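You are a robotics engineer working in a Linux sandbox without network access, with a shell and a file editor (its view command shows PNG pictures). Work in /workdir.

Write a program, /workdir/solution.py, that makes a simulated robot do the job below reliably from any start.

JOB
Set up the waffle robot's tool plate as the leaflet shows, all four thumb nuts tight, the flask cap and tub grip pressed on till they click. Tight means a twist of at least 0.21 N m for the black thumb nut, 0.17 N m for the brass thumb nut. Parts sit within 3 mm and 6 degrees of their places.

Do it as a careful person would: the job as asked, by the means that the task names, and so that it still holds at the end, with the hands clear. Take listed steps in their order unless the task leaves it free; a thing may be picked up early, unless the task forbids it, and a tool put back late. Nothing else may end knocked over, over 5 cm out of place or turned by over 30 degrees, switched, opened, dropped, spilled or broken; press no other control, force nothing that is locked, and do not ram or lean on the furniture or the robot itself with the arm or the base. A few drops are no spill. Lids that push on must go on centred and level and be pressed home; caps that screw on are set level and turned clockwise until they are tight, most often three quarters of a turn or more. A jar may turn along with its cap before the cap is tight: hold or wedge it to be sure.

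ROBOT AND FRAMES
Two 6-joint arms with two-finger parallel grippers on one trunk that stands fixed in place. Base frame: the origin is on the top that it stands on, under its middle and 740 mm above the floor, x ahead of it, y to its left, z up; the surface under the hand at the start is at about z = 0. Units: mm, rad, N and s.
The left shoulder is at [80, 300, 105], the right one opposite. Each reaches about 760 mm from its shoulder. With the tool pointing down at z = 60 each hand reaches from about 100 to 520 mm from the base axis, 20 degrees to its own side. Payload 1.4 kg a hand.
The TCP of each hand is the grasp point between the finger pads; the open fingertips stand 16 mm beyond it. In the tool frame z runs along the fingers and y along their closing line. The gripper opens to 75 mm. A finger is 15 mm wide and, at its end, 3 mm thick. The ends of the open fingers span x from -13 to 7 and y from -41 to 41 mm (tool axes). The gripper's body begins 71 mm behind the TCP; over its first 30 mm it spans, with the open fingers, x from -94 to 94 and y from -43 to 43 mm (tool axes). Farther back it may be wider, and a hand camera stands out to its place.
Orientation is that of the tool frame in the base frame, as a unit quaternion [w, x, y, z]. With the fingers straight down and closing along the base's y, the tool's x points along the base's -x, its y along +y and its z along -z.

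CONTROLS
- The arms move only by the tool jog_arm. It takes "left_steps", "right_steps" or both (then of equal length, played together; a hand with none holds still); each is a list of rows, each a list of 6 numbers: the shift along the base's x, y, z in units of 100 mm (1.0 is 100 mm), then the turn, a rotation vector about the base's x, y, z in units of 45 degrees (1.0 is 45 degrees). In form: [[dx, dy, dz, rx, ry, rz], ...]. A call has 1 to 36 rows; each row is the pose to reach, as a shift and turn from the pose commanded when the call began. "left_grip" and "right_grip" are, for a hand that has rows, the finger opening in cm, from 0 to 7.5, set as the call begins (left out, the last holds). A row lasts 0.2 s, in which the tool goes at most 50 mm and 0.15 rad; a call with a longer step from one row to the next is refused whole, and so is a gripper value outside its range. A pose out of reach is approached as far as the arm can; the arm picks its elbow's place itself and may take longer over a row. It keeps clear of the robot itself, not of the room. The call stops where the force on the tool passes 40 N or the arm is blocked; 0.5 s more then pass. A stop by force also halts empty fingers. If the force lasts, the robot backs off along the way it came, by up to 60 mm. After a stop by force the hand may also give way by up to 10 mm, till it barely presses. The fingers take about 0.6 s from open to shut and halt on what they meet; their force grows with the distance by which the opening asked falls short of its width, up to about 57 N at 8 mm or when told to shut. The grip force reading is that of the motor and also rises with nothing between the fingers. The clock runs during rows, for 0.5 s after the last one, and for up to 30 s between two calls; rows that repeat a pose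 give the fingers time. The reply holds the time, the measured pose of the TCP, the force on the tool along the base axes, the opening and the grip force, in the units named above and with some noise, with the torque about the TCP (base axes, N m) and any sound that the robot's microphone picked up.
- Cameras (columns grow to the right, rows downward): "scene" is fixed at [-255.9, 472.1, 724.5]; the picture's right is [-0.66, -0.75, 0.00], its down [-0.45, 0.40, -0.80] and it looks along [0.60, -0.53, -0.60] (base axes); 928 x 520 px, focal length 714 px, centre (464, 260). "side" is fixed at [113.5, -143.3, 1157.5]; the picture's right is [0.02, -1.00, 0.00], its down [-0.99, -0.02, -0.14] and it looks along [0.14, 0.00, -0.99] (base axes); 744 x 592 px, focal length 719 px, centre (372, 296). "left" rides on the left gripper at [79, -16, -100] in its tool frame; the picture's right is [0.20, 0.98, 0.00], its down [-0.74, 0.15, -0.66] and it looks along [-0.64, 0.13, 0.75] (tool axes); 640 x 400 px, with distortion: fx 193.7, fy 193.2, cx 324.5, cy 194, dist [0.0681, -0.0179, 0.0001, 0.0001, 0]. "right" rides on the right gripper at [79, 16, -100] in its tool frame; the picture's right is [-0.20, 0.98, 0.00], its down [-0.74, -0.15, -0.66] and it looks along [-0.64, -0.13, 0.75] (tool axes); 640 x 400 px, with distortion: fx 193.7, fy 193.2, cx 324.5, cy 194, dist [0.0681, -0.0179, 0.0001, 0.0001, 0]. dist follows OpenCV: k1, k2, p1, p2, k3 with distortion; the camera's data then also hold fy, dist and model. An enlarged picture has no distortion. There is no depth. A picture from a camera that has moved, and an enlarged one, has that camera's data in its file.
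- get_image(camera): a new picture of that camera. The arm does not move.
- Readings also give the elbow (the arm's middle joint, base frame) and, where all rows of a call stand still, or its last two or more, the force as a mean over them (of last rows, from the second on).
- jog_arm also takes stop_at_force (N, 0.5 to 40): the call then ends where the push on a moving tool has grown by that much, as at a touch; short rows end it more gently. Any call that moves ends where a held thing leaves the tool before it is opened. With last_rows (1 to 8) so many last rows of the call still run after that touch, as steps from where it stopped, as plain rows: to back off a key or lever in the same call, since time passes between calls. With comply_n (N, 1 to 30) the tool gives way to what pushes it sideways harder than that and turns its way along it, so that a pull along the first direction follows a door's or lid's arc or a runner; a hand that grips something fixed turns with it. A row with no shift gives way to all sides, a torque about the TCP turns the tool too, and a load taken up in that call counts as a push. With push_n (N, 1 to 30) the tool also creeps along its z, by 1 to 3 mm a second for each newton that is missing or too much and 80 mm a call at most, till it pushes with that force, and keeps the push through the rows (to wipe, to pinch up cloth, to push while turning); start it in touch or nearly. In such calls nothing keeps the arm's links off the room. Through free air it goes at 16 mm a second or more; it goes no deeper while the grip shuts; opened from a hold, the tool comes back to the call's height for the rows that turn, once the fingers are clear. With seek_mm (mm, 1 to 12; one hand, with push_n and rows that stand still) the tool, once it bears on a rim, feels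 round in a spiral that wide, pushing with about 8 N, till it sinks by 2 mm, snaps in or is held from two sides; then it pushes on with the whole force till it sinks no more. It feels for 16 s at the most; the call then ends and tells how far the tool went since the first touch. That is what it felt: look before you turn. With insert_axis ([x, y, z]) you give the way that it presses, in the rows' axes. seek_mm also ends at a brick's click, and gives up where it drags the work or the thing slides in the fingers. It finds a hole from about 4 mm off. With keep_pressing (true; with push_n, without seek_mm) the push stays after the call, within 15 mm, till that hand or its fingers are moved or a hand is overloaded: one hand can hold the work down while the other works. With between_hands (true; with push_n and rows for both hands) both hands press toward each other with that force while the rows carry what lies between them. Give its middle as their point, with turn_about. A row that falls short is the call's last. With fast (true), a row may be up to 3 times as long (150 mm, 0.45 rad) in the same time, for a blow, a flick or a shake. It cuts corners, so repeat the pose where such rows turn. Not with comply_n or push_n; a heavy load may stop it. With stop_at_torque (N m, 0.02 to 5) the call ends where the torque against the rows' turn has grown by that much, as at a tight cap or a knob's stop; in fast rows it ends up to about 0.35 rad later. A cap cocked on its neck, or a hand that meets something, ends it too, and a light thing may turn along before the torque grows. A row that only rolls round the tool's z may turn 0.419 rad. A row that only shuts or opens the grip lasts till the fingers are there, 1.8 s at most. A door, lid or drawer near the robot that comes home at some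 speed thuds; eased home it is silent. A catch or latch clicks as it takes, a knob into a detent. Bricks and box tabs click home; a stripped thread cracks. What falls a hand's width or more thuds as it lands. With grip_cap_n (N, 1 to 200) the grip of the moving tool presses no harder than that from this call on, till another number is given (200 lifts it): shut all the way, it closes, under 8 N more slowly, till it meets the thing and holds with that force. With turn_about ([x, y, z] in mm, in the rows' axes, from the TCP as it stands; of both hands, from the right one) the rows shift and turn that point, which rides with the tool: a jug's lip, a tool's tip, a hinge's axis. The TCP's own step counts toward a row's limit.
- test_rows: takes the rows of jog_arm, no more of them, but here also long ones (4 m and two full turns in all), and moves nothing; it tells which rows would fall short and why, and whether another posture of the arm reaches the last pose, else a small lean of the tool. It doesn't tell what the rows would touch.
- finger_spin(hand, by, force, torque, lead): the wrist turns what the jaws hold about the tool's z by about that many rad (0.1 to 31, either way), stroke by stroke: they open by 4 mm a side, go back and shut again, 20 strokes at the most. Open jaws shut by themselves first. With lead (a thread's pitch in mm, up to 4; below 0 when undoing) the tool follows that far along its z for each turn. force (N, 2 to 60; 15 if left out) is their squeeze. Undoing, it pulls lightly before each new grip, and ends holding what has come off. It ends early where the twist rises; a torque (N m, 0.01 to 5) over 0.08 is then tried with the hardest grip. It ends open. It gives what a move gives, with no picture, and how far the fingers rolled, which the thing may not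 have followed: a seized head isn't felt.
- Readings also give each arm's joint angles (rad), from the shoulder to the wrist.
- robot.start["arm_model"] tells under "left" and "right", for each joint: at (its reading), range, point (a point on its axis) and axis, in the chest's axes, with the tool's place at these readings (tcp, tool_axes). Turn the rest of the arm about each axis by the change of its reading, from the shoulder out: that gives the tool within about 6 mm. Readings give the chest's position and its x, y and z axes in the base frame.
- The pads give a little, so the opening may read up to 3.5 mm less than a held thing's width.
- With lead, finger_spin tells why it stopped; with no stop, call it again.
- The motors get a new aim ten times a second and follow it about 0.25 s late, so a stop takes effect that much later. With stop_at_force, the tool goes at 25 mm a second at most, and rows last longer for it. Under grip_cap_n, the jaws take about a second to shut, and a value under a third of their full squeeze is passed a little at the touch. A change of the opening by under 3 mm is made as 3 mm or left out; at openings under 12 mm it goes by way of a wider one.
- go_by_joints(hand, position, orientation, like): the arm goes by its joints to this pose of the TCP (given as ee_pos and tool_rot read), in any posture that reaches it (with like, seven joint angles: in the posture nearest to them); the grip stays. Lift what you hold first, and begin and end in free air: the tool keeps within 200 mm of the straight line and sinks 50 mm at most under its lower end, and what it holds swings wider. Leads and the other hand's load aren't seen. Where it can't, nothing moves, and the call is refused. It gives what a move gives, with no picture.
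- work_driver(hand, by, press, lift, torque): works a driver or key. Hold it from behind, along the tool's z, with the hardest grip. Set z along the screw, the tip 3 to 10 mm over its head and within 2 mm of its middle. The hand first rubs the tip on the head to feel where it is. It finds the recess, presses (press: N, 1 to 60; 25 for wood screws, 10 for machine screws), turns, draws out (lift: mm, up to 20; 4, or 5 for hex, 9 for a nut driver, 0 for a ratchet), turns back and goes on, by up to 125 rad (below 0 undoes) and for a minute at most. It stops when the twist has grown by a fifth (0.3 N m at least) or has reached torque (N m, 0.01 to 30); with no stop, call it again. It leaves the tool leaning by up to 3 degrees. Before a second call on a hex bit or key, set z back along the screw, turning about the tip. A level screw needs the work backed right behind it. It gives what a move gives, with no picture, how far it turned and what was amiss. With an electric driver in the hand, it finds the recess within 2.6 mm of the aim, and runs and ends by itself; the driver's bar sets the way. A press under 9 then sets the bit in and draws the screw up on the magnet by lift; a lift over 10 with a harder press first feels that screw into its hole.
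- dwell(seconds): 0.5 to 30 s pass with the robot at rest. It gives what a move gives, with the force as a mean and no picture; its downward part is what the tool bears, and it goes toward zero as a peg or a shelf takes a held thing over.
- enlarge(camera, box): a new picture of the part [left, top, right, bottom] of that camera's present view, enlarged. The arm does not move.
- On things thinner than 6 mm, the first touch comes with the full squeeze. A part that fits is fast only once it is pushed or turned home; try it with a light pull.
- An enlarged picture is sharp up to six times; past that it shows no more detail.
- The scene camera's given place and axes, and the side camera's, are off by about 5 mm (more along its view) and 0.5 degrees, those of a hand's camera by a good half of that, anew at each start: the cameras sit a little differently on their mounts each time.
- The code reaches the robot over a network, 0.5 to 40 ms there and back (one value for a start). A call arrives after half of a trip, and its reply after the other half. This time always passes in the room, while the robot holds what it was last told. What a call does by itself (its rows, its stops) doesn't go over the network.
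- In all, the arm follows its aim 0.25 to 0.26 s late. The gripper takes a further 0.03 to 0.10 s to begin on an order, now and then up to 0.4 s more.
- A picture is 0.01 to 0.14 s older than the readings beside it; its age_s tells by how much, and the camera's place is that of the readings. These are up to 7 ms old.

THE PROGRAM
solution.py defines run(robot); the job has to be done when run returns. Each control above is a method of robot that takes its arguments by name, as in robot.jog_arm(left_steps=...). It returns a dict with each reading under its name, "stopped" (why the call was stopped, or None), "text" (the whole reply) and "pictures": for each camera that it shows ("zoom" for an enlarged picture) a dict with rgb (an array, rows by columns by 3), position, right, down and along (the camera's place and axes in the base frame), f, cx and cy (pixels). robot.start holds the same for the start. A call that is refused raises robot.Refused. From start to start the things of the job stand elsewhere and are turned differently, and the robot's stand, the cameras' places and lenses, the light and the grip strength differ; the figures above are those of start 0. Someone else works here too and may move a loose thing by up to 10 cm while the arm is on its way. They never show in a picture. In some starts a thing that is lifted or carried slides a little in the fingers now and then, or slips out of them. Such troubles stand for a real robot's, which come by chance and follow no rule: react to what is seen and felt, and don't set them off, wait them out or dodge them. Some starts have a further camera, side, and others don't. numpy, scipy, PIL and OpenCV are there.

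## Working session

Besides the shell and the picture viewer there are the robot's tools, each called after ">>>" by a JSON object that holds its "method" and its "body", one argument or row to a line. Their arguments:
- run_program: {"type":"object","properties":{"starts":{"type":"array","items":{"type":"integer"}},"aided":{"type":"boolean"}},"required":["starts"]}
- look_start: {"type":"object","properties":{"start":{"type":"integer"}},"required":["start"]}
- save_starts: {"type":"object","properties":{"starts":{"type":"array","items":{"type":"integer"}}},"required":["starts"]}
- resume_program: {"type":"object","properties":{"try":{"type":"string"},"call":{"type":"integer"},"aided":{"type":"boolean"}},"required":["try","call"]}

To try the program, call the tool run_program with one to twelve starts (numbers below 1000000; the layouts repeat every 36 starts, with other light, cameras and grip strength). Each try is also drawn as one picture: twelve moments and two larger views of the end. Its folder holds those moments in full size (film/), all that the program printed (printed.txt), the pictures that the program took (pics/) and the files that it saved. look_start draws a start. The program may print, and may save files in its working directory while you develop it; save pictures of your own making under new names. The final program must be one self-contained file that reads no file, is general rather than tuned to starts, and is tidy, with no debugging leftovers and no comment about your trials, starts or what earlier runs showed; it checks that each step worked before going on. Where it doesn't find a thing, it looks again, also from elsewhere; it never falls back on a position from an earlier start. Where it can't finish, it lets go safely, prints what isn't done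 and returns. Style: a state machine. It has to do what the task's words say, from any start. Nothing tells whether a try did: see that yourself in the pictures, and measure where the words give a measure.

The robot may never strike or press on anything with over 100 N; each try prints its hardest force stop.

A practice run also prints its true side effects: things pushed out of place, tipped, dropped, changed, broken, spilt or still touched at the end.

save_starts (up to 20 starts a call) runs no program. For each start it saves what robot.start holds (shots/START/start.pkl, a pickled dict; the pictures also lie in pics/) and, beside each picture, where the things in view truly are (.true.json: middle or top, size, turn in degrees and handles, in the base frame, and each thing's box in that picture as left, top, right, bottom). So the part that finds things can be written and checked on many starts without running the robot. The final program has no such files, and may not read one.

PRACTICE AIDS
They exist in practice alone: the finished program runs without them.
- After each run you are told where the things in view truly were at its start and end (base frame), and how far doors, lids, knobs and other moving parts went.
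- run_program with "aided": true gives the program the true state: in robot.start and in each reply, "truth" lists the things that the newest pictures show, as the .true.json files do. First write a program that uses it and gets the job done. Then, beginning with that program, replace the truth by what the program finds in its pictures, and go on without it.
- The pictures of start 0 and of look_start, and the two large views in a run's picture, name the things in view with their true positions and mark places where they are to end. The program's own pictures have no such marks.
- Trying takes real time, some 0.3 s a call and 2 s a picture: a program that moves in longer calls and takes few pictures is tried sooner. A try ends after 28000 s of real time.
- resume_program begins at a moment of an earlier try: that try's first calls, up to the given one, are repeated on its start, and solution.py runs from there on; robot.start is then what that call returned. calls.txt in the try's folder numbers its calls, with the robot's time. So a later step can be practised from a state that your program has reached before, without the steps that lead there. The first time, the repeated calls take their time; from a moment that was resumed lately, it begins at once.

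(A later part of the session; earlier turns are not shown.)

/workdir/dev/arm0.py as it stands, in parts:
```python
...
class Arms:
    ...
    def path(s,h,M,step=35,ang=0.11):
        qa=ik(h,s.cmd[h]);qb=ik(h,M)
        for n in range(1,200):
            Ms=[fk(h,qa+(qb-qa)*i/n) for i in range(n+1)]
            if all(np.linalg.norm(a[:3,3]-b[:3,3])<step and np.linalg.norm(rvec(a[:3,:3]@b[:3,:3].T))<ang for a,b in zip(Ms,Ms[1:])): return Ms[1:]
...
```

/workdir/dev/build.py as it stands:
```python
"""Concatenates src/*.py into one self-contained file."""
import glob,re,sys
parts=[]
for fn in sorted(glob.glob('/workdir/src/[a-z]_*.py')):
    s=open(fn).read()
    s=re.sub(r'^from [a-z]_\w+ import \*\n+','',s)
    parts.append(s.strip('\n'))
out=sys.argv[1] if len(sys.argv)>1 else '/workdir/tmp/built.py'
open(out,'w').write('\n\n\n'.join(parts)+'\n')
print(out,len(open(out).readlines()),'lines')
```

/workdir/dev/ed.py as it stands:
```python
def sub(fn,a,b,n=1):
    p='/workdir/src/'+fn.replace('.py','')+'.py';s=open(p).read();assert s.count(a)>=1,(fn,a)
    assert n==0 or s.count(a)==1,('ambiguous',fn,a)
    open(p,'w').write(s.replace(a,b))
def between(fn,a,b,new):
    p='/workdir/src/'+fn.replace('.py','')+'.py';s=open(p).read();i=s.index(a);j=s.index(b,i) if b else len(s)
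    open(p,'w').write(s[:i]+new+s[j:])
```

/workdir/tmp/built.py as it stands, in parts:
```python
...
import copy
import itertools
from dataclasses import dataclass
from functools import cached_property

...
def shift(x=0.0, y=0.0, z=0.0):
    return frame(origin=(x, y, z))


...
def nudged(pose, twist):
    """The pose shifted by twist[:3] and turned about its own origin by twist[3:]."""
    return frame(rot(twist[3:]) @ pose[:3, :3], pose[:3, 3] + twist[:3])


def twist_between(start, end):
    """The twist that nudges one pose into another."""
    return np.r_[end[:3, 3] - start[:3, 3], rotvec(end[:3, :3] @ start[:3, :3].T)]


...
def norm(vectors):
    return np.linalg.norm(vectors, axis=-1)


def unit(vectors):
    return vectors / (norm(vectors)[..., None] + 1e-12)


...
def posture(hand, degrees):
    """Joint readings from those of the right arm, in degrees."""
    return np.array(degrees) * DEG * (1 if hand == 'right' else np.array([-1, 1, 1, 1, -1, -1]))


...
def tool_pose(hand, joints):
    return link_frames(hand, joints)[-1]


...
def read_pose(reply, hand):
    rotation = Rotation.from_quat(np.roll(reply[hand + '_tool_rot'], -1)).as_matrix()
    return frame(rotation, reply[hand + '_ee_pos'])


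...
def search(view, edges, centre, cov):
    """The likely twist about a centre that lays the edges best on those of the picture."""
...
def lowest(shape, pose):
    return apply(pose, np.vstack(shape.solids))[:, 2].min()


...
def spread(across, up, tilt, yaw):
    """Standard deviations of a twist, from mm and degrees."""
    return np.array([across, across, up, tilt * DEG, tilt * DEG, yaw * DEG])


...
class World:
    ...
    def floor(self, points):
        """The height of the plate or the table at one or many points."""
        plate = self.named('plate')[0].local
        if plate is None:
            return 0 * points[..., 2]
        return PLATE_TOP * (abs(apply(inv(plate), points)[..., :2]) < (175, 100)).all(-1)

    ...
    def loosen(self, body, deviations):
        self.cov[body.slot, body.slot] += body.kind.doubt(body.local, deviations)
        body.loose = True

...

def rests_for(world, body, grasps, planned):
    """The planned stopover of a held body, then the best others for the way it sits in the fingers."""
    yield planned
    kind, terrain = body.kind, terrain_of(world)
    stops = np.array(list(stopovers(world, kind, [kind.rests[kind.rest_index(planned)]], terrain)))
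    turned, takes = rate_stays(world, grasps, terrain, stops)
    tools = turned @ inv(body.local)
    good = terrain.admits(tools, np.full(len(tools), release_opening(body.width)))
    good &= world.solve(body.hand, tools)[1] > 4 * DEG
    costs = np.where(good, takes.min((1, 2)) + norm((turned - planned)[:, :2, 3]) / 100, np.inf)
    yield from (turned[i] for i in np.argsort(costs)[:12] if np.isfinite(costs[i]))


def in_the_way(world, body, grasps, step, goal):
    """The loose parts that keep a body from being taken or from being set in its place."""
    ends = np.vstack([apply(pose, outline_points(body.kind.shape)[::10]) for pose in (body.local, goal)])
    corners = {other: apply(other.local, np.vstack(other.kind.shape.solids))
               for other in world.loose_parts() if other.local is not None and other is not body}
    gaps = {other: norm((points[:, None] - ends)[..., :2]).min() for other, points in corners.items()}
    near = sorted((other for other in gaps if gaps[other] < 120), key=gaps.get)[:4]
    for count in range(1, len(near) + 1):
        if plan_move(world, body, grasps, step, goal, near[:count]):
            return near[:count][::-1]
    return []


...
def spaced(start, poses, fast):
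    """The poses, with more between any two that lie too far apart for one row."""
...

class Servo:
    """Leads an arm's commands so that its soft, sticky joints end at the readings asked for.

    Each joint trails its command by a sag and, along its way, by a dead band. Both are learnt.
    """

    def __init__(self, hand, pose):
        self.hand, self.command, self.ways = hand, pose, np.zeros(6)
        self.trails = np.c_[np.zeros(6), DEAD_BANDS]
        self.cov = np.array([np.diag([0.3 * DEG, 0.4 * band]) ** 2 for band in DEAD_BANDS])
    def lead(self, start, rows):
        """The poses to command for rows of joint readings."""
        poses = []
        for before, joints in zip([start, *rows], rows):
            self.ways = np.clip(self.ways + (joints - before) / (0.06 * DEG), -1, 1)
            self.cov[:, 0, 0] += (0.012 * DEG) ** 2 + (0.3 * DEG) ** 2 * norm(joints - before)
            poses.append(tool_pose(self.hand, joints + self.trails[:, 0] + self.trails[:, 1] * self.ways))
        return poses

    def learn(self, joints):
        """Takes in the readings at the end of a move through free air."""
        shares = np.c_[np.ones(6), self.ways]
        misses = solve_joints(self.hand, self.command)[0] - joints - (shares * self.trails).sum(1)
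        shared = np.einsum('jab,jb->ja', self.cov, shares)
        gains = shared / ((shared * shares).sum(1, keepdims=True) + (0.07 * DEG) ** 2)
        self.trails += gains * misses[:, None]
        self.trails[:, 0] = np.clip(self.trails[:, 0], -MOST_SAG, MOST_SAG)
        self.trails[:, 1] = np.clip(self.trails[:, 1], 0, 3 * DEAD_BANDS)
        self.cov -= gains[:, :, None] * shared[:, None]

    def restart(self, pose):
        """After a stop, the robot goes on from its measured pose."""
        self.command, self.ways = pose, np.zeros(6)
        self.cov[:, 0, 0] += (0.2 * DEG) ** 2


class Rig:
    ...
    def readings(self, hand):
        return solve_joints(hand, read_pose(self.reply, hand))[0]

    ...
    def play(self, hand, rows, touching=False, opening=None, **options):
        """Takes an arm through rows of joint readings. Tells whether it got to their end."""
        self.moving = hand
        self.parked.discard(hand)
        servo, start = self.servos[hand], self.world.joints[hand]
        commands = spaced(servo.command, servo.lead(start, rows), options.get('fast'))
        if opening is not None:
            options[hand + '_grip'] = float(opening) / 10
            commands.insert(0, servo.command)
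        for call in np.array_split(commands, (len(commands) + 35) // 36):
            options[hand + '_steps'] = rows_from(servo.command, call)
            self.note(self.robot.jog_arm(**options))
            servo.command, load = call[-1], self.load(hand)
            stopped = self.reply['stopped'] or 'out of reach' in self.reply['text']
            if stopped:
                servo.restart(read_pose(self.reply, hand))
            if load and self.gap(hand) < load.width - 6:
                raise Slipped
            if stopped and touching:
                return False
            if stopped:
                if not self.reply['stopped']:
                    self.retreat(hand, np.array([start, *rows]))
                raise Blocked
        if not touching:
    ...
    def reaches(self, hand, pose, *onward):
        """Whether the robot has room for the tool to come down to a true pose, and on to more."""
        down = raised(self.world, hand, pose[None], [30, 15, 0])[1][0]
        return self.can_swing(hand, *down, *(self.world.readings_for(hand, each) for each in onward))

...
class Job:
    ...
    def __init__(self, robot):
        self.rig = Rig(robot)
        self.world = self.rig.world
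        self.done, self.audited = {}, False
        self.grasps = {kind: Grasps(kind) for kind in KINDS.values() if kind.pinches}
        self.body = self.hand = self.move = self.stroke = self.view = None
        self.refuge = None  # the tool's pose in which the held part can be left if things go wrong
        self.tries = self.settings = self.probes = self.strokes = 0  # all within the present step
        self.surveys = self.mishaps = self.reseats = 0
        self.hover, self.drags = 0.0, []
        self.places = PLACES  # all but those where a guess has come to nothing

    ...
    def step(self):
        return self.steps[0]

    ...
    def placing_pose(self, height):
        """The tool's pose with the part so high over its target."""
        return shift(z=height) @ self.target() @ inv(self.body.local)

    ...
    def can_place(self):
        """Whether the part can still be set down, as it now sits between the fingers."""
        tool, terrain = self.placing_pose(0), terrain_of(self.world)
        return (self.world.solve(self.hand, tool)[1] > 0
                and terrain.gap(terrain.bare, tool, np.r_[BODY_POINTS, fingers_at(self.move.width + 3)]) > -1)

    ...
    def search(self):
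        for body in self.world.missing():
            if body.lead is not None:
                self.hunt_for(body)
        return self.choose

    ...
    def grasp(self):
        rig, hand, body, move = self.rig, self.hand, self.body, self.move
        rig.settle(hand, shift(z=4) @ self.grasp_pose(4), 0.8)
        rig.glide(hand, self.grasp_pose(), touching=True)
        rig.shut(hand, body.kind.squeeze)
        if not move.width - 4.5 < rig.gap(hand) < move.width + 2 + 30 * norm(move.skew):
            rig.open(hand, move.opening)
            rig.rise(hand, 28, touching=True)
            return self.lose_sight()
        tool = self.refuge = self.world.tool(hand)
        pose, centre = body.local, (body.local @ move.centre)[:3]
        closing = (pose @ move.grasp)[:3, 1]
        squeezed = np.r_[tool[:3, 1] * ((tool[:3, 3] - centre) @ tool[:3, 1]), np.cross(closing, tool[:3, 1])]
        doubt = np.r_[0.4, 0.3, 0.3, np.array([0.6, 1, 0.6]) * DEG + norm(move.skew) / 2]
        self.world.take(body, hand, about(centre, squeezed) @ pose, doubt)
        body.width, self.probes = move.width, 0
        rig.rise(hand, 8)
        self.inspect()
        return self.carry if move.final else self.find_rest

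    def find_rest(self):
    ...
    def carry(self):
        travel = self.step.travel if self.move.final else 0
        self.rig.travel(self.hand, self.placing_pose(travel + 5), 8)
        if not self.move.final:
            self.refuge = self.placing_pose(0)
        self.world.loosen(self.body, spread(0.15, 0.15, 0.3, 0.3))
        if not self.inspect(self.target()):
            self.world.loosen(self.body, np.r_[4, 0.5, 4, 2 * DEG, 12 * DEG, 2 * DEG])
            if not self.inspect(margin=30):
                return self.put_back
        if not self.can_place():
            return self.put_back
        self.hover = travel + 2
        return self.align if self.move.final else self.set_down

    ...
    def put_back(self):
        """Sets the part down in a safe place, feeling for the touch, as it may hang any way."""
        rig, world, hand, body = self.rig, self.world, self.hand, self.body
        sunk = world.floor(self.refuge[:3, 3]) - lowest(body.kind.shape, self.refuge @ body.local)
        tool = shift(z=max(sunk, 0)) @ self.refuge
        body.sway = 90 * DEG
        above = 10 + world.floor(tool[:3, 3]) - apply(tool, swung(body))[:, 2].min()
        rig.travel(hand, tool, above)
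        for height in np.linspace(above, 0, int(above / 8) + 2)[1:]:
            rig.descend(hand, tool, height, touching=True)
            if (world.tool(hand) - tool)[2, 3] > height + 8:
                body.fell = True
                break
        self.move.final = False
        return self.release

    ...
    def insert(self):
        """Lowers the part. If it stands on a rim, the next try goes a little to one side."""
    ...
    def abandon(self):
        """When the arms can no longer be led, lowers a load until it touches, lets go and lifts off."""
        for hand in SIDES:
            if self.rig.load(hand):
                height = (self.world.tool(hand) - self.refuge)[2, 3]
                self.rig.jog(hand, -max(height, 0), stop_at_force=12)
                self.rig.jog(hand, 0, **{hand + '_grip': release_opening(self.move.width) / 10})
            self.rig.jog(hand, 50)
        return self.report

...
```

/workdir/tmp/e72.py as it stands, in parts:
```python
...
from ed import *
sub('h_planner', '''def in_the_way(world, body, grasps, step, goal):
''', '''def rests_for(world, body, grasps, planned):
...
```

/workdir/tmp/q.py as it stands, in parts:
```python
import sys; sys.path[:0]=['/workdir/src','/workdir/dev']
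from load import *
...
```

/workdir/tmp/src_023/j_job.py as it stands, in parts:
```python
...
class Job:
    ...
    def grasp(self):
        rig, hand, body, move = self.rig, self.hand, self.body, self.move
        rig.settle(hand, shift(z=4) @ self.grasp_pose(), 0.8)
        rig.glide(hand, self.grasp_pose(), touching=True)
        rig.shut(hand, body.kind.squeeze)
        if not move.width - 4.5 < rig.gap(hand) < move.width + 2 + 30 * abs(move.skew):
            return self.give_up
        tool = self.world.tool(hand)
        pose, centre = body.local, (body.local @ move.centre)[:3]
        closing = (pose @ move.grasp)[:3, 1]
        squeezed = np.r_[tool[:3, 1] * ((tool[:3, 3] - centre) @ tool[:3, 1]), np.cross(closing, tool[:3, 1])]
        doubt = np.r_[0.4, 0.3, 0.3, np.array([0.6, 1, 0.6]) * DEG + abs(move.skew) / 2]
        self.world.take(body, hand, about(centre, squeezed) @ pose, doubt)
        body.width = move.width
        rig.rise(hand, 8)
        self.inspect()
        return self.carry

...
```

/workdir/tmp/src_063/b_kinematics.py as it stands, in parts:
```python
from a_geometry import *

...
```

```bash
cd /workdir && grep -n "^import\|^from" src/a_geometry.py && cat > tmp/e73.py <<'EOF'
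import sys; sys.path.insert(0,'/workdir/dev')
from ed import *
between('h_planner','def rests_for(','def in_the_way(','')
between('j_job','''        return self.carry if move.final else self.find_rest
''','''        self.world.loosen(self.body, spread(0.15, 0.15, 0.3, 0.3))
''','''        if move.final or self.can_place() and rig.reaches(hand, self.placing_pose(0)):
            return self.carry
        return self.put_back

    def carry(self):
        travel = self.step.travel if self.move.final else 0
        self.rig.travel(self.hand, self.placing_pose(travel + 5), 8)
''')
sub('j_job','''        self.refuge = None  # the tool's pose in which the held part can be left if things go wrong
''','''        self.refuges = []  # the tool's poses in which the held part can be left if things go wrong
''')
sub('j_job','''        tool = self.refuge = self.world.tool(hand)
''','''        tool = self.world.tool(hand)
        self.refuges = [tool] if move.final else [move.target @ move.grasp, tool]
''')
sub('j_job','''        sunk = world.floor(self.refuge[:3, 3]) - lowest(body.kind.shape, self.refuge @ body.local)
        tool = shift(z=max(sunk, 0)) @ self.refuge
''','''        refuge, self.refuges = self.refuges[0], self.refuges[::-1]
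        sunk = world.floor(refuge[:3, 3]) - lowest(body.kind.shape, refuge @ body.local)
        tool = shift(z=max(sunk, 0)) @ refuge
''')
sub('j_job','(self.world.tool(hand) - self.refuge)[2, 3]','(self.world.tool(hand) - self.refuges[0])[2, 3]')
sub('i_rig','''        """The poses to command for rows of joint readings."""
        poses = []
''','''        """The poses to command for rows of joint readings."""
        self.anchor(start, 1 - np.exp(-0.3 * norm(np.diff([start, *rows], axis=0)[:, :3]).sum()))
        poses = []
''')
sub('i_rig','''    def learn(self, joints):
''','''    def anchor(self, joints, share):
        """Puts a share of the sag down to a miscount of the commanded pose, which outlasts a posture."""
        before = tool_pose(self.hand, joints + self.trails[:, 0])
        self.trails[:, 0] *= 1 - share
        after = tool_pose(self.hand, joints + self.trails[:, 0])
        self.command = nudged(self.command, twist_between(before, after))

    def learn(self, joints):
''')
sub('i_rig','''    def restart(self, pose):
        """After a stop, the robot goes on from its measured pose."""
''','''    def restart(self, pose):
        """Takes up the pose from which the robot goes on after a call that ended early."""
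''')
sub('i_rig','''        commands = spaced(servo.command, servo.lead(start, rows), options.get('fast'))
''','''        poses = servo.lead(start, rows)
        commands = spaced(servo.command, poses, options.get('fast'))
''')
sub('i_rig','''            stopped = self.reply['stopped'] or 'out of reach' in self.reply['text']
            if stopped:
                servo.restart(read_pose(self.reply, hand))
''','''            stopped = self.reply['stopped'] or 'out of reach' in self.reply['text']
            if stopped:
                servo.restart(resumed_pose(self.reply, hand, call))
''')
sub('i_rig','''class Servo:
''','''def resumed_pose(reply, hand, commands):
    """Where a call that ended early leaves the commanded pose.

    After a stop that is the measured pose. A row out of reach leaves it as near to that row as told.
    """
    pose, short = read_pose(reply, hand), re.search(r'\\(row (\\d+):.*?short by ([\\d.]+) mm', reply['text'])
    if short and not reply['stopped']:
        gap = (commands[int(short[1]) - 1] - pose)[:3, 3]
        pose[:3, 3] += unit(gap) * max(norm(gap) - float(short[2]), 0)
    return pose


class Servo:
''')
sub('a_geometry','import itertools\n','import itertools\nimport re\n')
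EOF
python3 tmp/e73.py && python3 dev/build.py && awk 'length>110' tmp/built.py; python3 tmp/unused.py; sed -n 1,92p src/a_geometry.py; grep -h "out of reach" runs/06*/log.txt | sed -E 's/.*as the arm can: //; s/[0-9]+(\.[0-9]+)?/N/g' | cut -c1-200 | sort | uniq -c
```

```text
8:import copy
9:import itertools
10:from dataclasses import dataclass
11:from functools import cached_property
13:import cv2
14:import numpy as np
15:from scipy.spatial import ConvexHull
16:from scipy.spatial.transform import Rotation
/workdir/tmp/built.py 3080 lines
unused: []
dups []
"""Sets up the waffle robot's tool plate as its leaflet shows.

The parts are found by fitting edge models to the cameras' pictures. One Kalman filter holds
their poses together with the errors of both arms and of all cameras, and every picture refines
it. A planner picks grasps and stopovers, and a state machine takes the parts through the
leaflet's steps, checking each one. Lengths are in mm and angles in rad.
"""
import copy
import itertools
import re
from dataclasses import dataclass
from functools import cached_property

import cv2
import numpy as np
from scipy.spatial import ConvexHull
from scipy.spatial.transform import Rotation

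# ---------------------------------------------------------------------------------- geometry

DEG = np.pi / 180
X, Y, Z = np.eye(3)


def rot(vector):
    """The rotation matrix of a rotation vector."""
    return cv2.Rodrigues(np.array(vector, float))[0]


def rotvec(matrix):
    """The rotation vector of a rotation matrix or of a pose."""
    return Rotation.from_matrix(matrix[..., :3, :3]).as_rotvec()


def frame(rotation=np.eye(3), origin=(0, 0, 0)):
    pose = np.eye(4)
    pose[:3, :3], pose[:3, 3] = rotation, origin
    return pose


def shift(x=0.0, y=0.0, z=0.0):
    return frame(origin=(x, y, z))


def turn(axis, angle):
    return frame(rot(axis * angle))


def inv(pose):
    rotation = pose[:3, :3].T
    return frame(rotation, -rotation @ pose[:3, 3])


def apply(pose, points):
    return np.asarray(points, float) @ pose[:3, :3].T + pose[:3, 3]


def nudged(pose, twist):
    """The pose shifted by twist[:3] and turned about its own origin by twist[3:]."""
    return frame(rot(twist[3:]) @ pose[:3, :3], pose[:3, 3] + twist[:3])


def twist_between(start, end):
    """The twist that nudges one pose into another."""
    return np.r_[end[:3, 3] - start[:3, 3], rotvec(end[:3, :3] @ start[:3, :3].T)]


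def lever(offset):
    """Takes a twist about one point to the same motion about the point at this offset."""
    x, y, z = offset
    matrix = np.eye(6)
    matrix[:3, 3:] = [[0, z, -y], [-z, 0, x], [y, -x, 0]]
    return matrix


def both(rotation):
    """Turns both halves of a twist into other axes."""
    return np.kron(np.eye(2), rotation[:3, :3])


def norm(vectors):
    return np.linalg.norm(vectors, axis=-1)


def unit(vectors):
    return vectors / (norm(vectors)[..., None] + 1e-12)


def grid(*axes):
    """All combinations of the values on the axes, one in each row."""
    return np.stack(np.meshgrid(*axes, indexing='ij'), -1).reshape(-1, len(axes)).astype(float)
     31 row N (row N: joint N at its end (N is at the shoulder); short by N mm and N rad) | stops so far: N, the hardest at N N tN
      3 row N (row N: joint N, N at its end (N is at the shoulder); short by N mm and N rad) | stops so far: N, the hardest at N N tN
      9 row N (row N: the arm can't take that pose from this posture; short by N mm and N rad) tN
      2 row N (row N: the arm would meet the other arm; short by N mm and N rad) tN
```

```bash
cd /workdir && cat dev/cfg.json && cat solution.py && python3 dev/build.py && python3 tmp/unused.py; wc -l tmp/built.py; awk 'length>110' tmp/built.py | head
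```

```text
{"keep":0,"pics":0,"skip":["tub","flask","brass","brush","pull","clamp"],"script":"/workdir/tmp/rep.py"}
import sys
sys.path.insert(0,'/workdir/dev')
from hooks import run
/workdir/tmp/built.py 3080 lines
unused: []
dups []
3080 tmp/built.py
```

```bash
cd /workdir && cat src/i_rig.py
```

```text
from h_planner import *

# --------------------------------------------------------------------------------------- rig

ROW_UNITS = np.repeat([100.0, np.pi / 4], 3)
DEAD_BANDS = np.array([0.05, 0.12, 0.1, 0.15, 0.19, 0.26]) * DEG
MOST_SAG = np.array([0.8, 1.0, 2.0, 1.2, 1.2, 2.0]) * DEG
PARK = (-60, -8, -18, -8, 0, 0)


class Slipped(Exception):
    """The load has left the fingers."""


class Blocked(Exception):
    """A move through what should be free air was stopped."""


def distorted(picture, rays):
    """The pixels of a camera at which rays (x / z and y / z) arrive."""
    k1, k2 = picture.get('dist', (0, 0))[:2]
    square = np.minimum((rays ** 2).sum(-1, keepdims=True), 3.5)
    return rays * (1 + k1 * square + k2 * square ** 2) * picture['f'] + (picture['cx'], picture['cy'])


def spaced(start, poses, fast):
    """The poses, with more between any two that lie too far apart for one row."""
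    result = []
    for before, pose in zip([start, *poses], poses):
        twist = twist_between(before, pose)
        count = int(max(norm(twist[:3]) / 48, norm(twist[3:]) / 0.145) / (3 if fast else 1)) + 1
        result += [nudged(before, twist * (i + 1) / count) for i in range(count)]
    return result


def rows_from(start, poses):
    """The rows of a call that leads from the commanded pose through these poses."""
    rows = np.array([twist_between(start, pose) for pose in poses])
    for before, row in zip(rows, rows[1:]):
        if row[3:] @ before[3:] < -4:
            row[3:] -= 2 * np.pi * unit(row[3:])
    return (rows / ROW_UNITS).tolist()


def resumed_pose(reply, hand, commands):
    """Where a call that ended early leaves the commanded pose.

    After a stop that is the measured pose. A row out of reach leaves it as near to that row as told.
    """
    pose, short = read_pose(reply, hand), re.search(r'\(row (\d+):.*?short by ([\d.]+) mm', reply['text'])
    if short and not reply['stopped']:
        gap = (commands[int(short[1]) - 1] - pose)[:3, 3]
        pose[:3, 3] += unit(gap) * max(norm(gap) - float(short[2]), 0)
    return pose


class Servo:
    """Leads an arm's commands so that its soft, sticky joints end at the readings asked for.

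    Each joint trails its command by a sag and, along its way, by a dead band. Both are learnt.
    """

    def __init__(self, hand, pose):
        self.hand, self.command, self.ways = hand, pose, np.zeros(6)
        self.trails = np.c_[np.zeros(6), DEAD_BANDS]
        self.cov = np.array([np.diag([0.3 * DEG, 0.4 * band]) ** 2 for band in DEAD_BANDS])

    def lead(self, start, rows):
        """The poses to command for rows of joint readings."""
        self.anchor(start, 1 - np.exp(-0.3 * norm(np.diff([start, *rows], axis=0)[:, :3]).sum()))
        poses = []
        for before, joints in zip([start, *rows], rows):
            self.ways = np.clip(self.ways + (joints - before) / (0.06 * DEG), -1, 1)
            self.cov[:, 0, 0] += (0.012 * DEG) ** 2 + (0.3 * DEG) ** 2 * norm(joints - before)
            poses.append(tool_pose(self.hand, joints + self.trails[:, 0] + self.trails[:, 1] * self.ways))
        return poses

    def anchor(self, joints, share):
        """Puts a share of the sag down to a miscount of the commanded pose, which outlasts a posture."""
        before = tool_pose(self.hand, joints + self.trails[:, 0])
        self.trails[:, 0] *= 1 - share
        after = tool_pose(self.hand, joints + self.trails[:, 0])
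        self.command = nudged(self.command, twist_between(before, after))

    def learn(self, joints):
        """Takes in the readings at the end of a move through free air."""
        shares = np.c_[np.ones(6), self.ways]
        misses = solve_joints(self.hand, self.command)[0] - joints - (shares * self.trails).sum(1)
        shared = np.einsum('jab,jb->ja', self.cov, shares)
        gains = shared / ((shared * shares).sum(1, keepdims=True) + (0.07 * DEG) ** 2)
        self.trails += gains * misses[:, None]
        self.trails[:, 0] = np.clip(self.trails[:, 0], -MOST_SAG, MOST_SAG)
        self.trails[:, 1] = np.clip(self.trails[:, 1], 0, 3 * DEAD_BANDS)
        self.cov -= gains[:, :, None] * shared[:, None]

    def restart(self, pose):
        """Takes up the pose from which the robot goes on after a call that ended early."""
        self.command, self.ways = pose, np.zeros(6)
        self.cov[:, 0, 0] += (0.2 * DEG) ** 2


class Rig:
    """The robot's arms and cameras, kept in step with the world."""

    def __init__(self, robot):
        self.robot, self.reply, self.lenses = robot, robot.start, robot.start['pictures']
        self.fixed_cameras = [camera for camera in self.lenses if camera not in SIDES]
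        self.servos = {hand: Servo(hand, read_pose(robot.start, hand)) for hand in SIDES}
        self.shift_sums = {hand: 0.02 * np.eye(6, 7) for hand in SIDES}
        self.world = World(self.fixed_cameras, {hand: self.readings(hand) for hand in SIDES})
        self.fingers_seen, self.parked, self.clicked = set(), set(), False
        self.moving, self.goal = None, np.eye(4)  # the hand that moved last, and where it was bound

    def gap(self, hand):
        return self.reply[hand + '_finger_gap']

    def readings(self, hand):
        return solve_joints(hand, read_pose(self.reply, hand))[0]

    def load(self, hand):
        return next((body for body in self.world.found() if body.hand == hand), None)

    def note(self, reply):
        """Takes in the readings and sounds of a reply."""
        self.reply = reply
        heard = reply['text'].partition('heard:')[2]
        self.clicked |= 'click' in heard or 'snap' in heard
        for hand in SIDES:
            self.world.follow(hand, self.readings(hand))

    def play(self, hand, rows, touching=False, opening=None, **options):
        """Takes an arm through rows of joint readings. Tells whether it got to their end."""
        self.moving = hand
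        self.parked.discard(hand)
        servo, start = self.servos[hand], self.world.joints[hand]
        poses = servo.lead(start, rows)
        commands = spaced(servo.command, poses, options.get('fast'))
        if opening is not None:
            options[hand + '_grip'] = float(opening) / 10
            commands.insert(0, servo.command)
        for call in np.array_split(commands, (len(commands) + 35) // 36):
            options[hand + '_steps'] = rows_from(servo.command, call)
            self.note(self.robot.jog_arm(**options))
            servo.command, load = call[-1], self.load(hand)
            stopped = self.reply['stopped'] or 'out of reach' in self.reply['text']
            if stopped:
                servo.restart(resumed_pose(self.reply, hand, call))
            if load and self.gap(hand) < load.width - 6:
                raise Slipped
            if stopped and touching:
                return False
            if stopped:
                if not self.reply['stopped']:
                    self.retreat(hand, np.array([start, *rows]))
                raise Blocked
        if not touching:
            miss = norm((read_pose(self.reply, hand) - tool_pose(hand, rows[-1]))[:3, 3])
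            if miss > 10 and norm(self.reply[hand + '_force']) > 12:
                raise Blocked
            servo.learn(self.readings(hand))
        return True

    def retreat(self, hand, rows):
        """Goes back along rows that the arm could not follow to their end."""
        self.play(hand, rows[:max(norm(rows - self.world.joints[hand]).argmin(), 1)][::-1], True)

    def follow(self, hand, way, stride, sweep, **options):
        """Goes through a list of joint readings in rows of at most so many mm and rad."""
        way = np.r_[[self.world.joints[hand]], way]
        fine = np.vstack([np.linspace(start, end, int(abs(end - start).max() / 0.04) + 1, endpoint=False)
                          for start, end in zip(way, way[1:])] + [way[-1]])
        poses = [tool_pose(hand, joints) for joints in fine]
        twists = np.array([twist_between(*pair) for pair in zip(poses, poses[1:])])
        marks = np.r_[0, np.cumsum(np.maximum(norm(twists[:, :3]) / stride, norm(twists[:, 3:]) / sweep))]
        paces = np.ones(int(marks[-1]) + 1)
        if marks[-1] > 3 and stride > 15:
            paces = np.r_[0.3, 0.6, paces[2:], 0.6, 0.35, 0.15]
        rows = np.array([np.interp(np.cumsum(paces) / paces.sum() * marks[-1], marks, joint)
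                         for joint in fine.T]).T
        return self.play(hand, rows, **options)

    def trace(self, hand, poses, stride=8, sweep=0.08, **options):
        """Takes the tool through true poses that lie close together."""
        return self.follow(hand, [self.world.readings_for(hand, pose) for pose in poses], stride, sweep,
                           **options)

    def glide(self, hand, pose, stride=8, **options):
        return self.trace(hand, [pose], stride, **options)

    def settle(self, hand, pose, within):
        """Glides to a true pose and works off what the joints' friction leaves."""
        for _ in range(3):
            self.glide(hand, pose)
            error = twist_between(self.world.tool(hand), pose)
            if norm(error[:2]) < within and abs(error[2]) < 1.5 and norm(error[3:]) < 1.5 * within * DEG:
                break

    def rise(self, hand, height, **options):
        """Takes the tool straight up, leaning it where the arm needs that."""
        heights = np.linspace(0, height, int(height / 8) + 2)[1:]
        self.trace(hand, raised(self.world, hand, self.world.tool(hand)[None], heights)[0][0], **options)

    def make_room(self, hand):
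        for other in SIDES:
            if other != hand:
                self.park(other)

    def can_swing(self, hand, joints, *onward):
        """Asks the robot whether it has room for the way to new joint readings, and on to more."""
        self.make_room(hand)
        way = plan_way(self.world, hand, joints, OPEN, tallest(self.world.loose_parts()))
        way = [*way[np.linspace(0, len(way) - 1, 34 - len(onward)).astype(int)], *onward]
        rows = rows_from(self.servos[hand].command, [tool_pose(hand, each) for each in way])
        return 'would meet' not in self.robot.test_rows(**{hand + '_steps': rows})['text']

    def reaches(self, hand, pose, *onward):
        """Whether the robot has room for the tool to come down to a true pose, and on to more."""
        down = raised(self.world, hand, pose[None], [30, 15, 0])[1][0]
        return self.can_swing(hand, *down, *(self.world.readings_for(hand, each) for each in onward))

    def look_out(self, point, used=()):
        """Takes a hand to a good view of a point. Tells which hand."""
        for hand, joints in plan_lookouts(self.world, point, used)[:30]:
            if self.can_swing(hand, joints):
                self.swing(hand, joints)
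                return hand
        raise Blocked

    def swing(self, hand, joints, floor=0.0):
        """Takes an arm over everything to new joint readings, with the other arm out of the way."""
        self.make_room(hand)
        way = plan_way(self.world, hand, joints, self.gap(hand), floor)
        self.follow(hand, way, *((22, 0.11) if self.load(hand) else (32, 0.13)))

    def travel(self, hand, pose, above, floor=0.0):
        """Swings to a place straight over a true pose."""
        self.goal = pose
        self.swing(hand, raised(self.world, hand, pose[None], [above])[1][0, 0], floor)

    def descend(self, hand, pose, above, **options):
        """Comes straight down to a place over a true pose."""
        start = max((self.world.tool(hand) - pose)[2, 3], above)
        heights = np.linspace(start, above, int((start - above) / 10) + 2)[1:]
        self.trace(hand, raised(self.world, hand, pose[None], heights)[0][0], 14, **options)

    def park(self, hand):
        if hand not in self.parked:
            floor = tallest(self.world.loose_parts())
            way = plan_way(self.world, hand, posture(hand, PARK), self.gap(hand), floor)
            self.follow(hand, way, 36, 0.13)
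            self.parked.add(hand)

    def jog(self, hand, height, **options):
        """Moves the tool up or down as the robot itself would, with no care for the joints' sag."""
        rows = np.linspace(np.zeros(6), np.r_[height * Z, 0, 0, 0] / ROW_UNITS, 20)
        self.note(self.robot.jog_arm(**{hand + '_steps': rows.tolist()}, **options))

    def open(self, hand, opening):
        self.play(hand, [], True, opening)

    def shut(self, hand, force):
        self.play(hand, [], True, 0, grip_cap_n=force)

    def look(self, camera, points, focal=0.0):
        """A view of some points: one enlarged picture, or several for at least this focal length."""
        lens, world = self.lenses[camera], self.world
        size = np.array(lens['rgb'].shape[1::-1])
        pose = world.tool(camera) @ world.mount(camera) if camera in SIDES else picture_pose(lens)
        local = apply(inv(pose), points)
        rays = local[local[:, 2] > 25, :2] / local[local[:, 2] > 25, 2:]
        rays = rays[(abs(distorted(lens, rays) - size / 2) < size / 2).all(1)]
        if not len(rays):
            return None
        low, high = rays.min(0), rays.max(0)
        span = size / (focal or min(6 * lens['f'], *(size / (high - low + 1e-3))))
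        counts = np.ceil((high - low) / span * 1.03 if focal else np.ones(2)).astype(int)
        whole = self.robot.get_image(camera=camera)['pictures'][camera] if counts.max() > 1 else None
        tiles = []
        for place in grid(*[np.linspace(0, 1, count) if count > 1 else [0.5] for count in counts]):
            start = low + (high - low - span) * place
            if ((rays >= start) & (rays <= start + span)).all(1).any():
                pixels = np.clip(distorted(lens, start + span * grid((0, 1), (0, 1))), 0, size)
                box = [*pixels.min(0).tolist(), *pixels.max(0).tolist()]
                tiles.append(self.robot.enlarge(camera=camera, box=box)['pictures']['zoom'])
        return self._view(camera, stitch(whole, tiles) if whole else tiles[0])

    def _readings_at(self, view):
        """The joint readings at a picture, from its camera's place less a shift that is learnt.

        One part of that shift is fixed to the base and one to the tool.
        """
        tool, sums = view.given @ inv(camera_mount(view.camera)), self.shift_sums[view.camera]
        terms = np.c_[np.eye(3), tool[:3, :3]]
        sums += terms.T @ np.c_[terms, (read_pose(self.reply, view.camera) - tool)[:3, 3]]
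        return solve_joints(view.camera, shift(*terms @ np.linalg.solve(sums[:, :6], sums[:, 6])) @ tool)[0]

    def _view(self, camera, picture):
        view, world = View(camera, picture), self.world
        if camera in SIDES:
            view.joints = self._readings_at(view)
            world.follow(camera, view.joints)
            wide_open = self.gap(camera) > OPEN - 1
            if camera not in self.fingers_seen and wide_open and world.observe_fingers(view):
                self.fingers_seen.add(camera)
            back, half = inv(world.mount(camera)), self.gap(camera) / 2
            view.screens = [(PALM, back), *[(FINGERS[side], back @ shift(y=side * half)) for side in FINGERS]]
        world.aim(view)
        block_robot(view, {hand: world.links(hand) for hand in SIDES})
        return view
```

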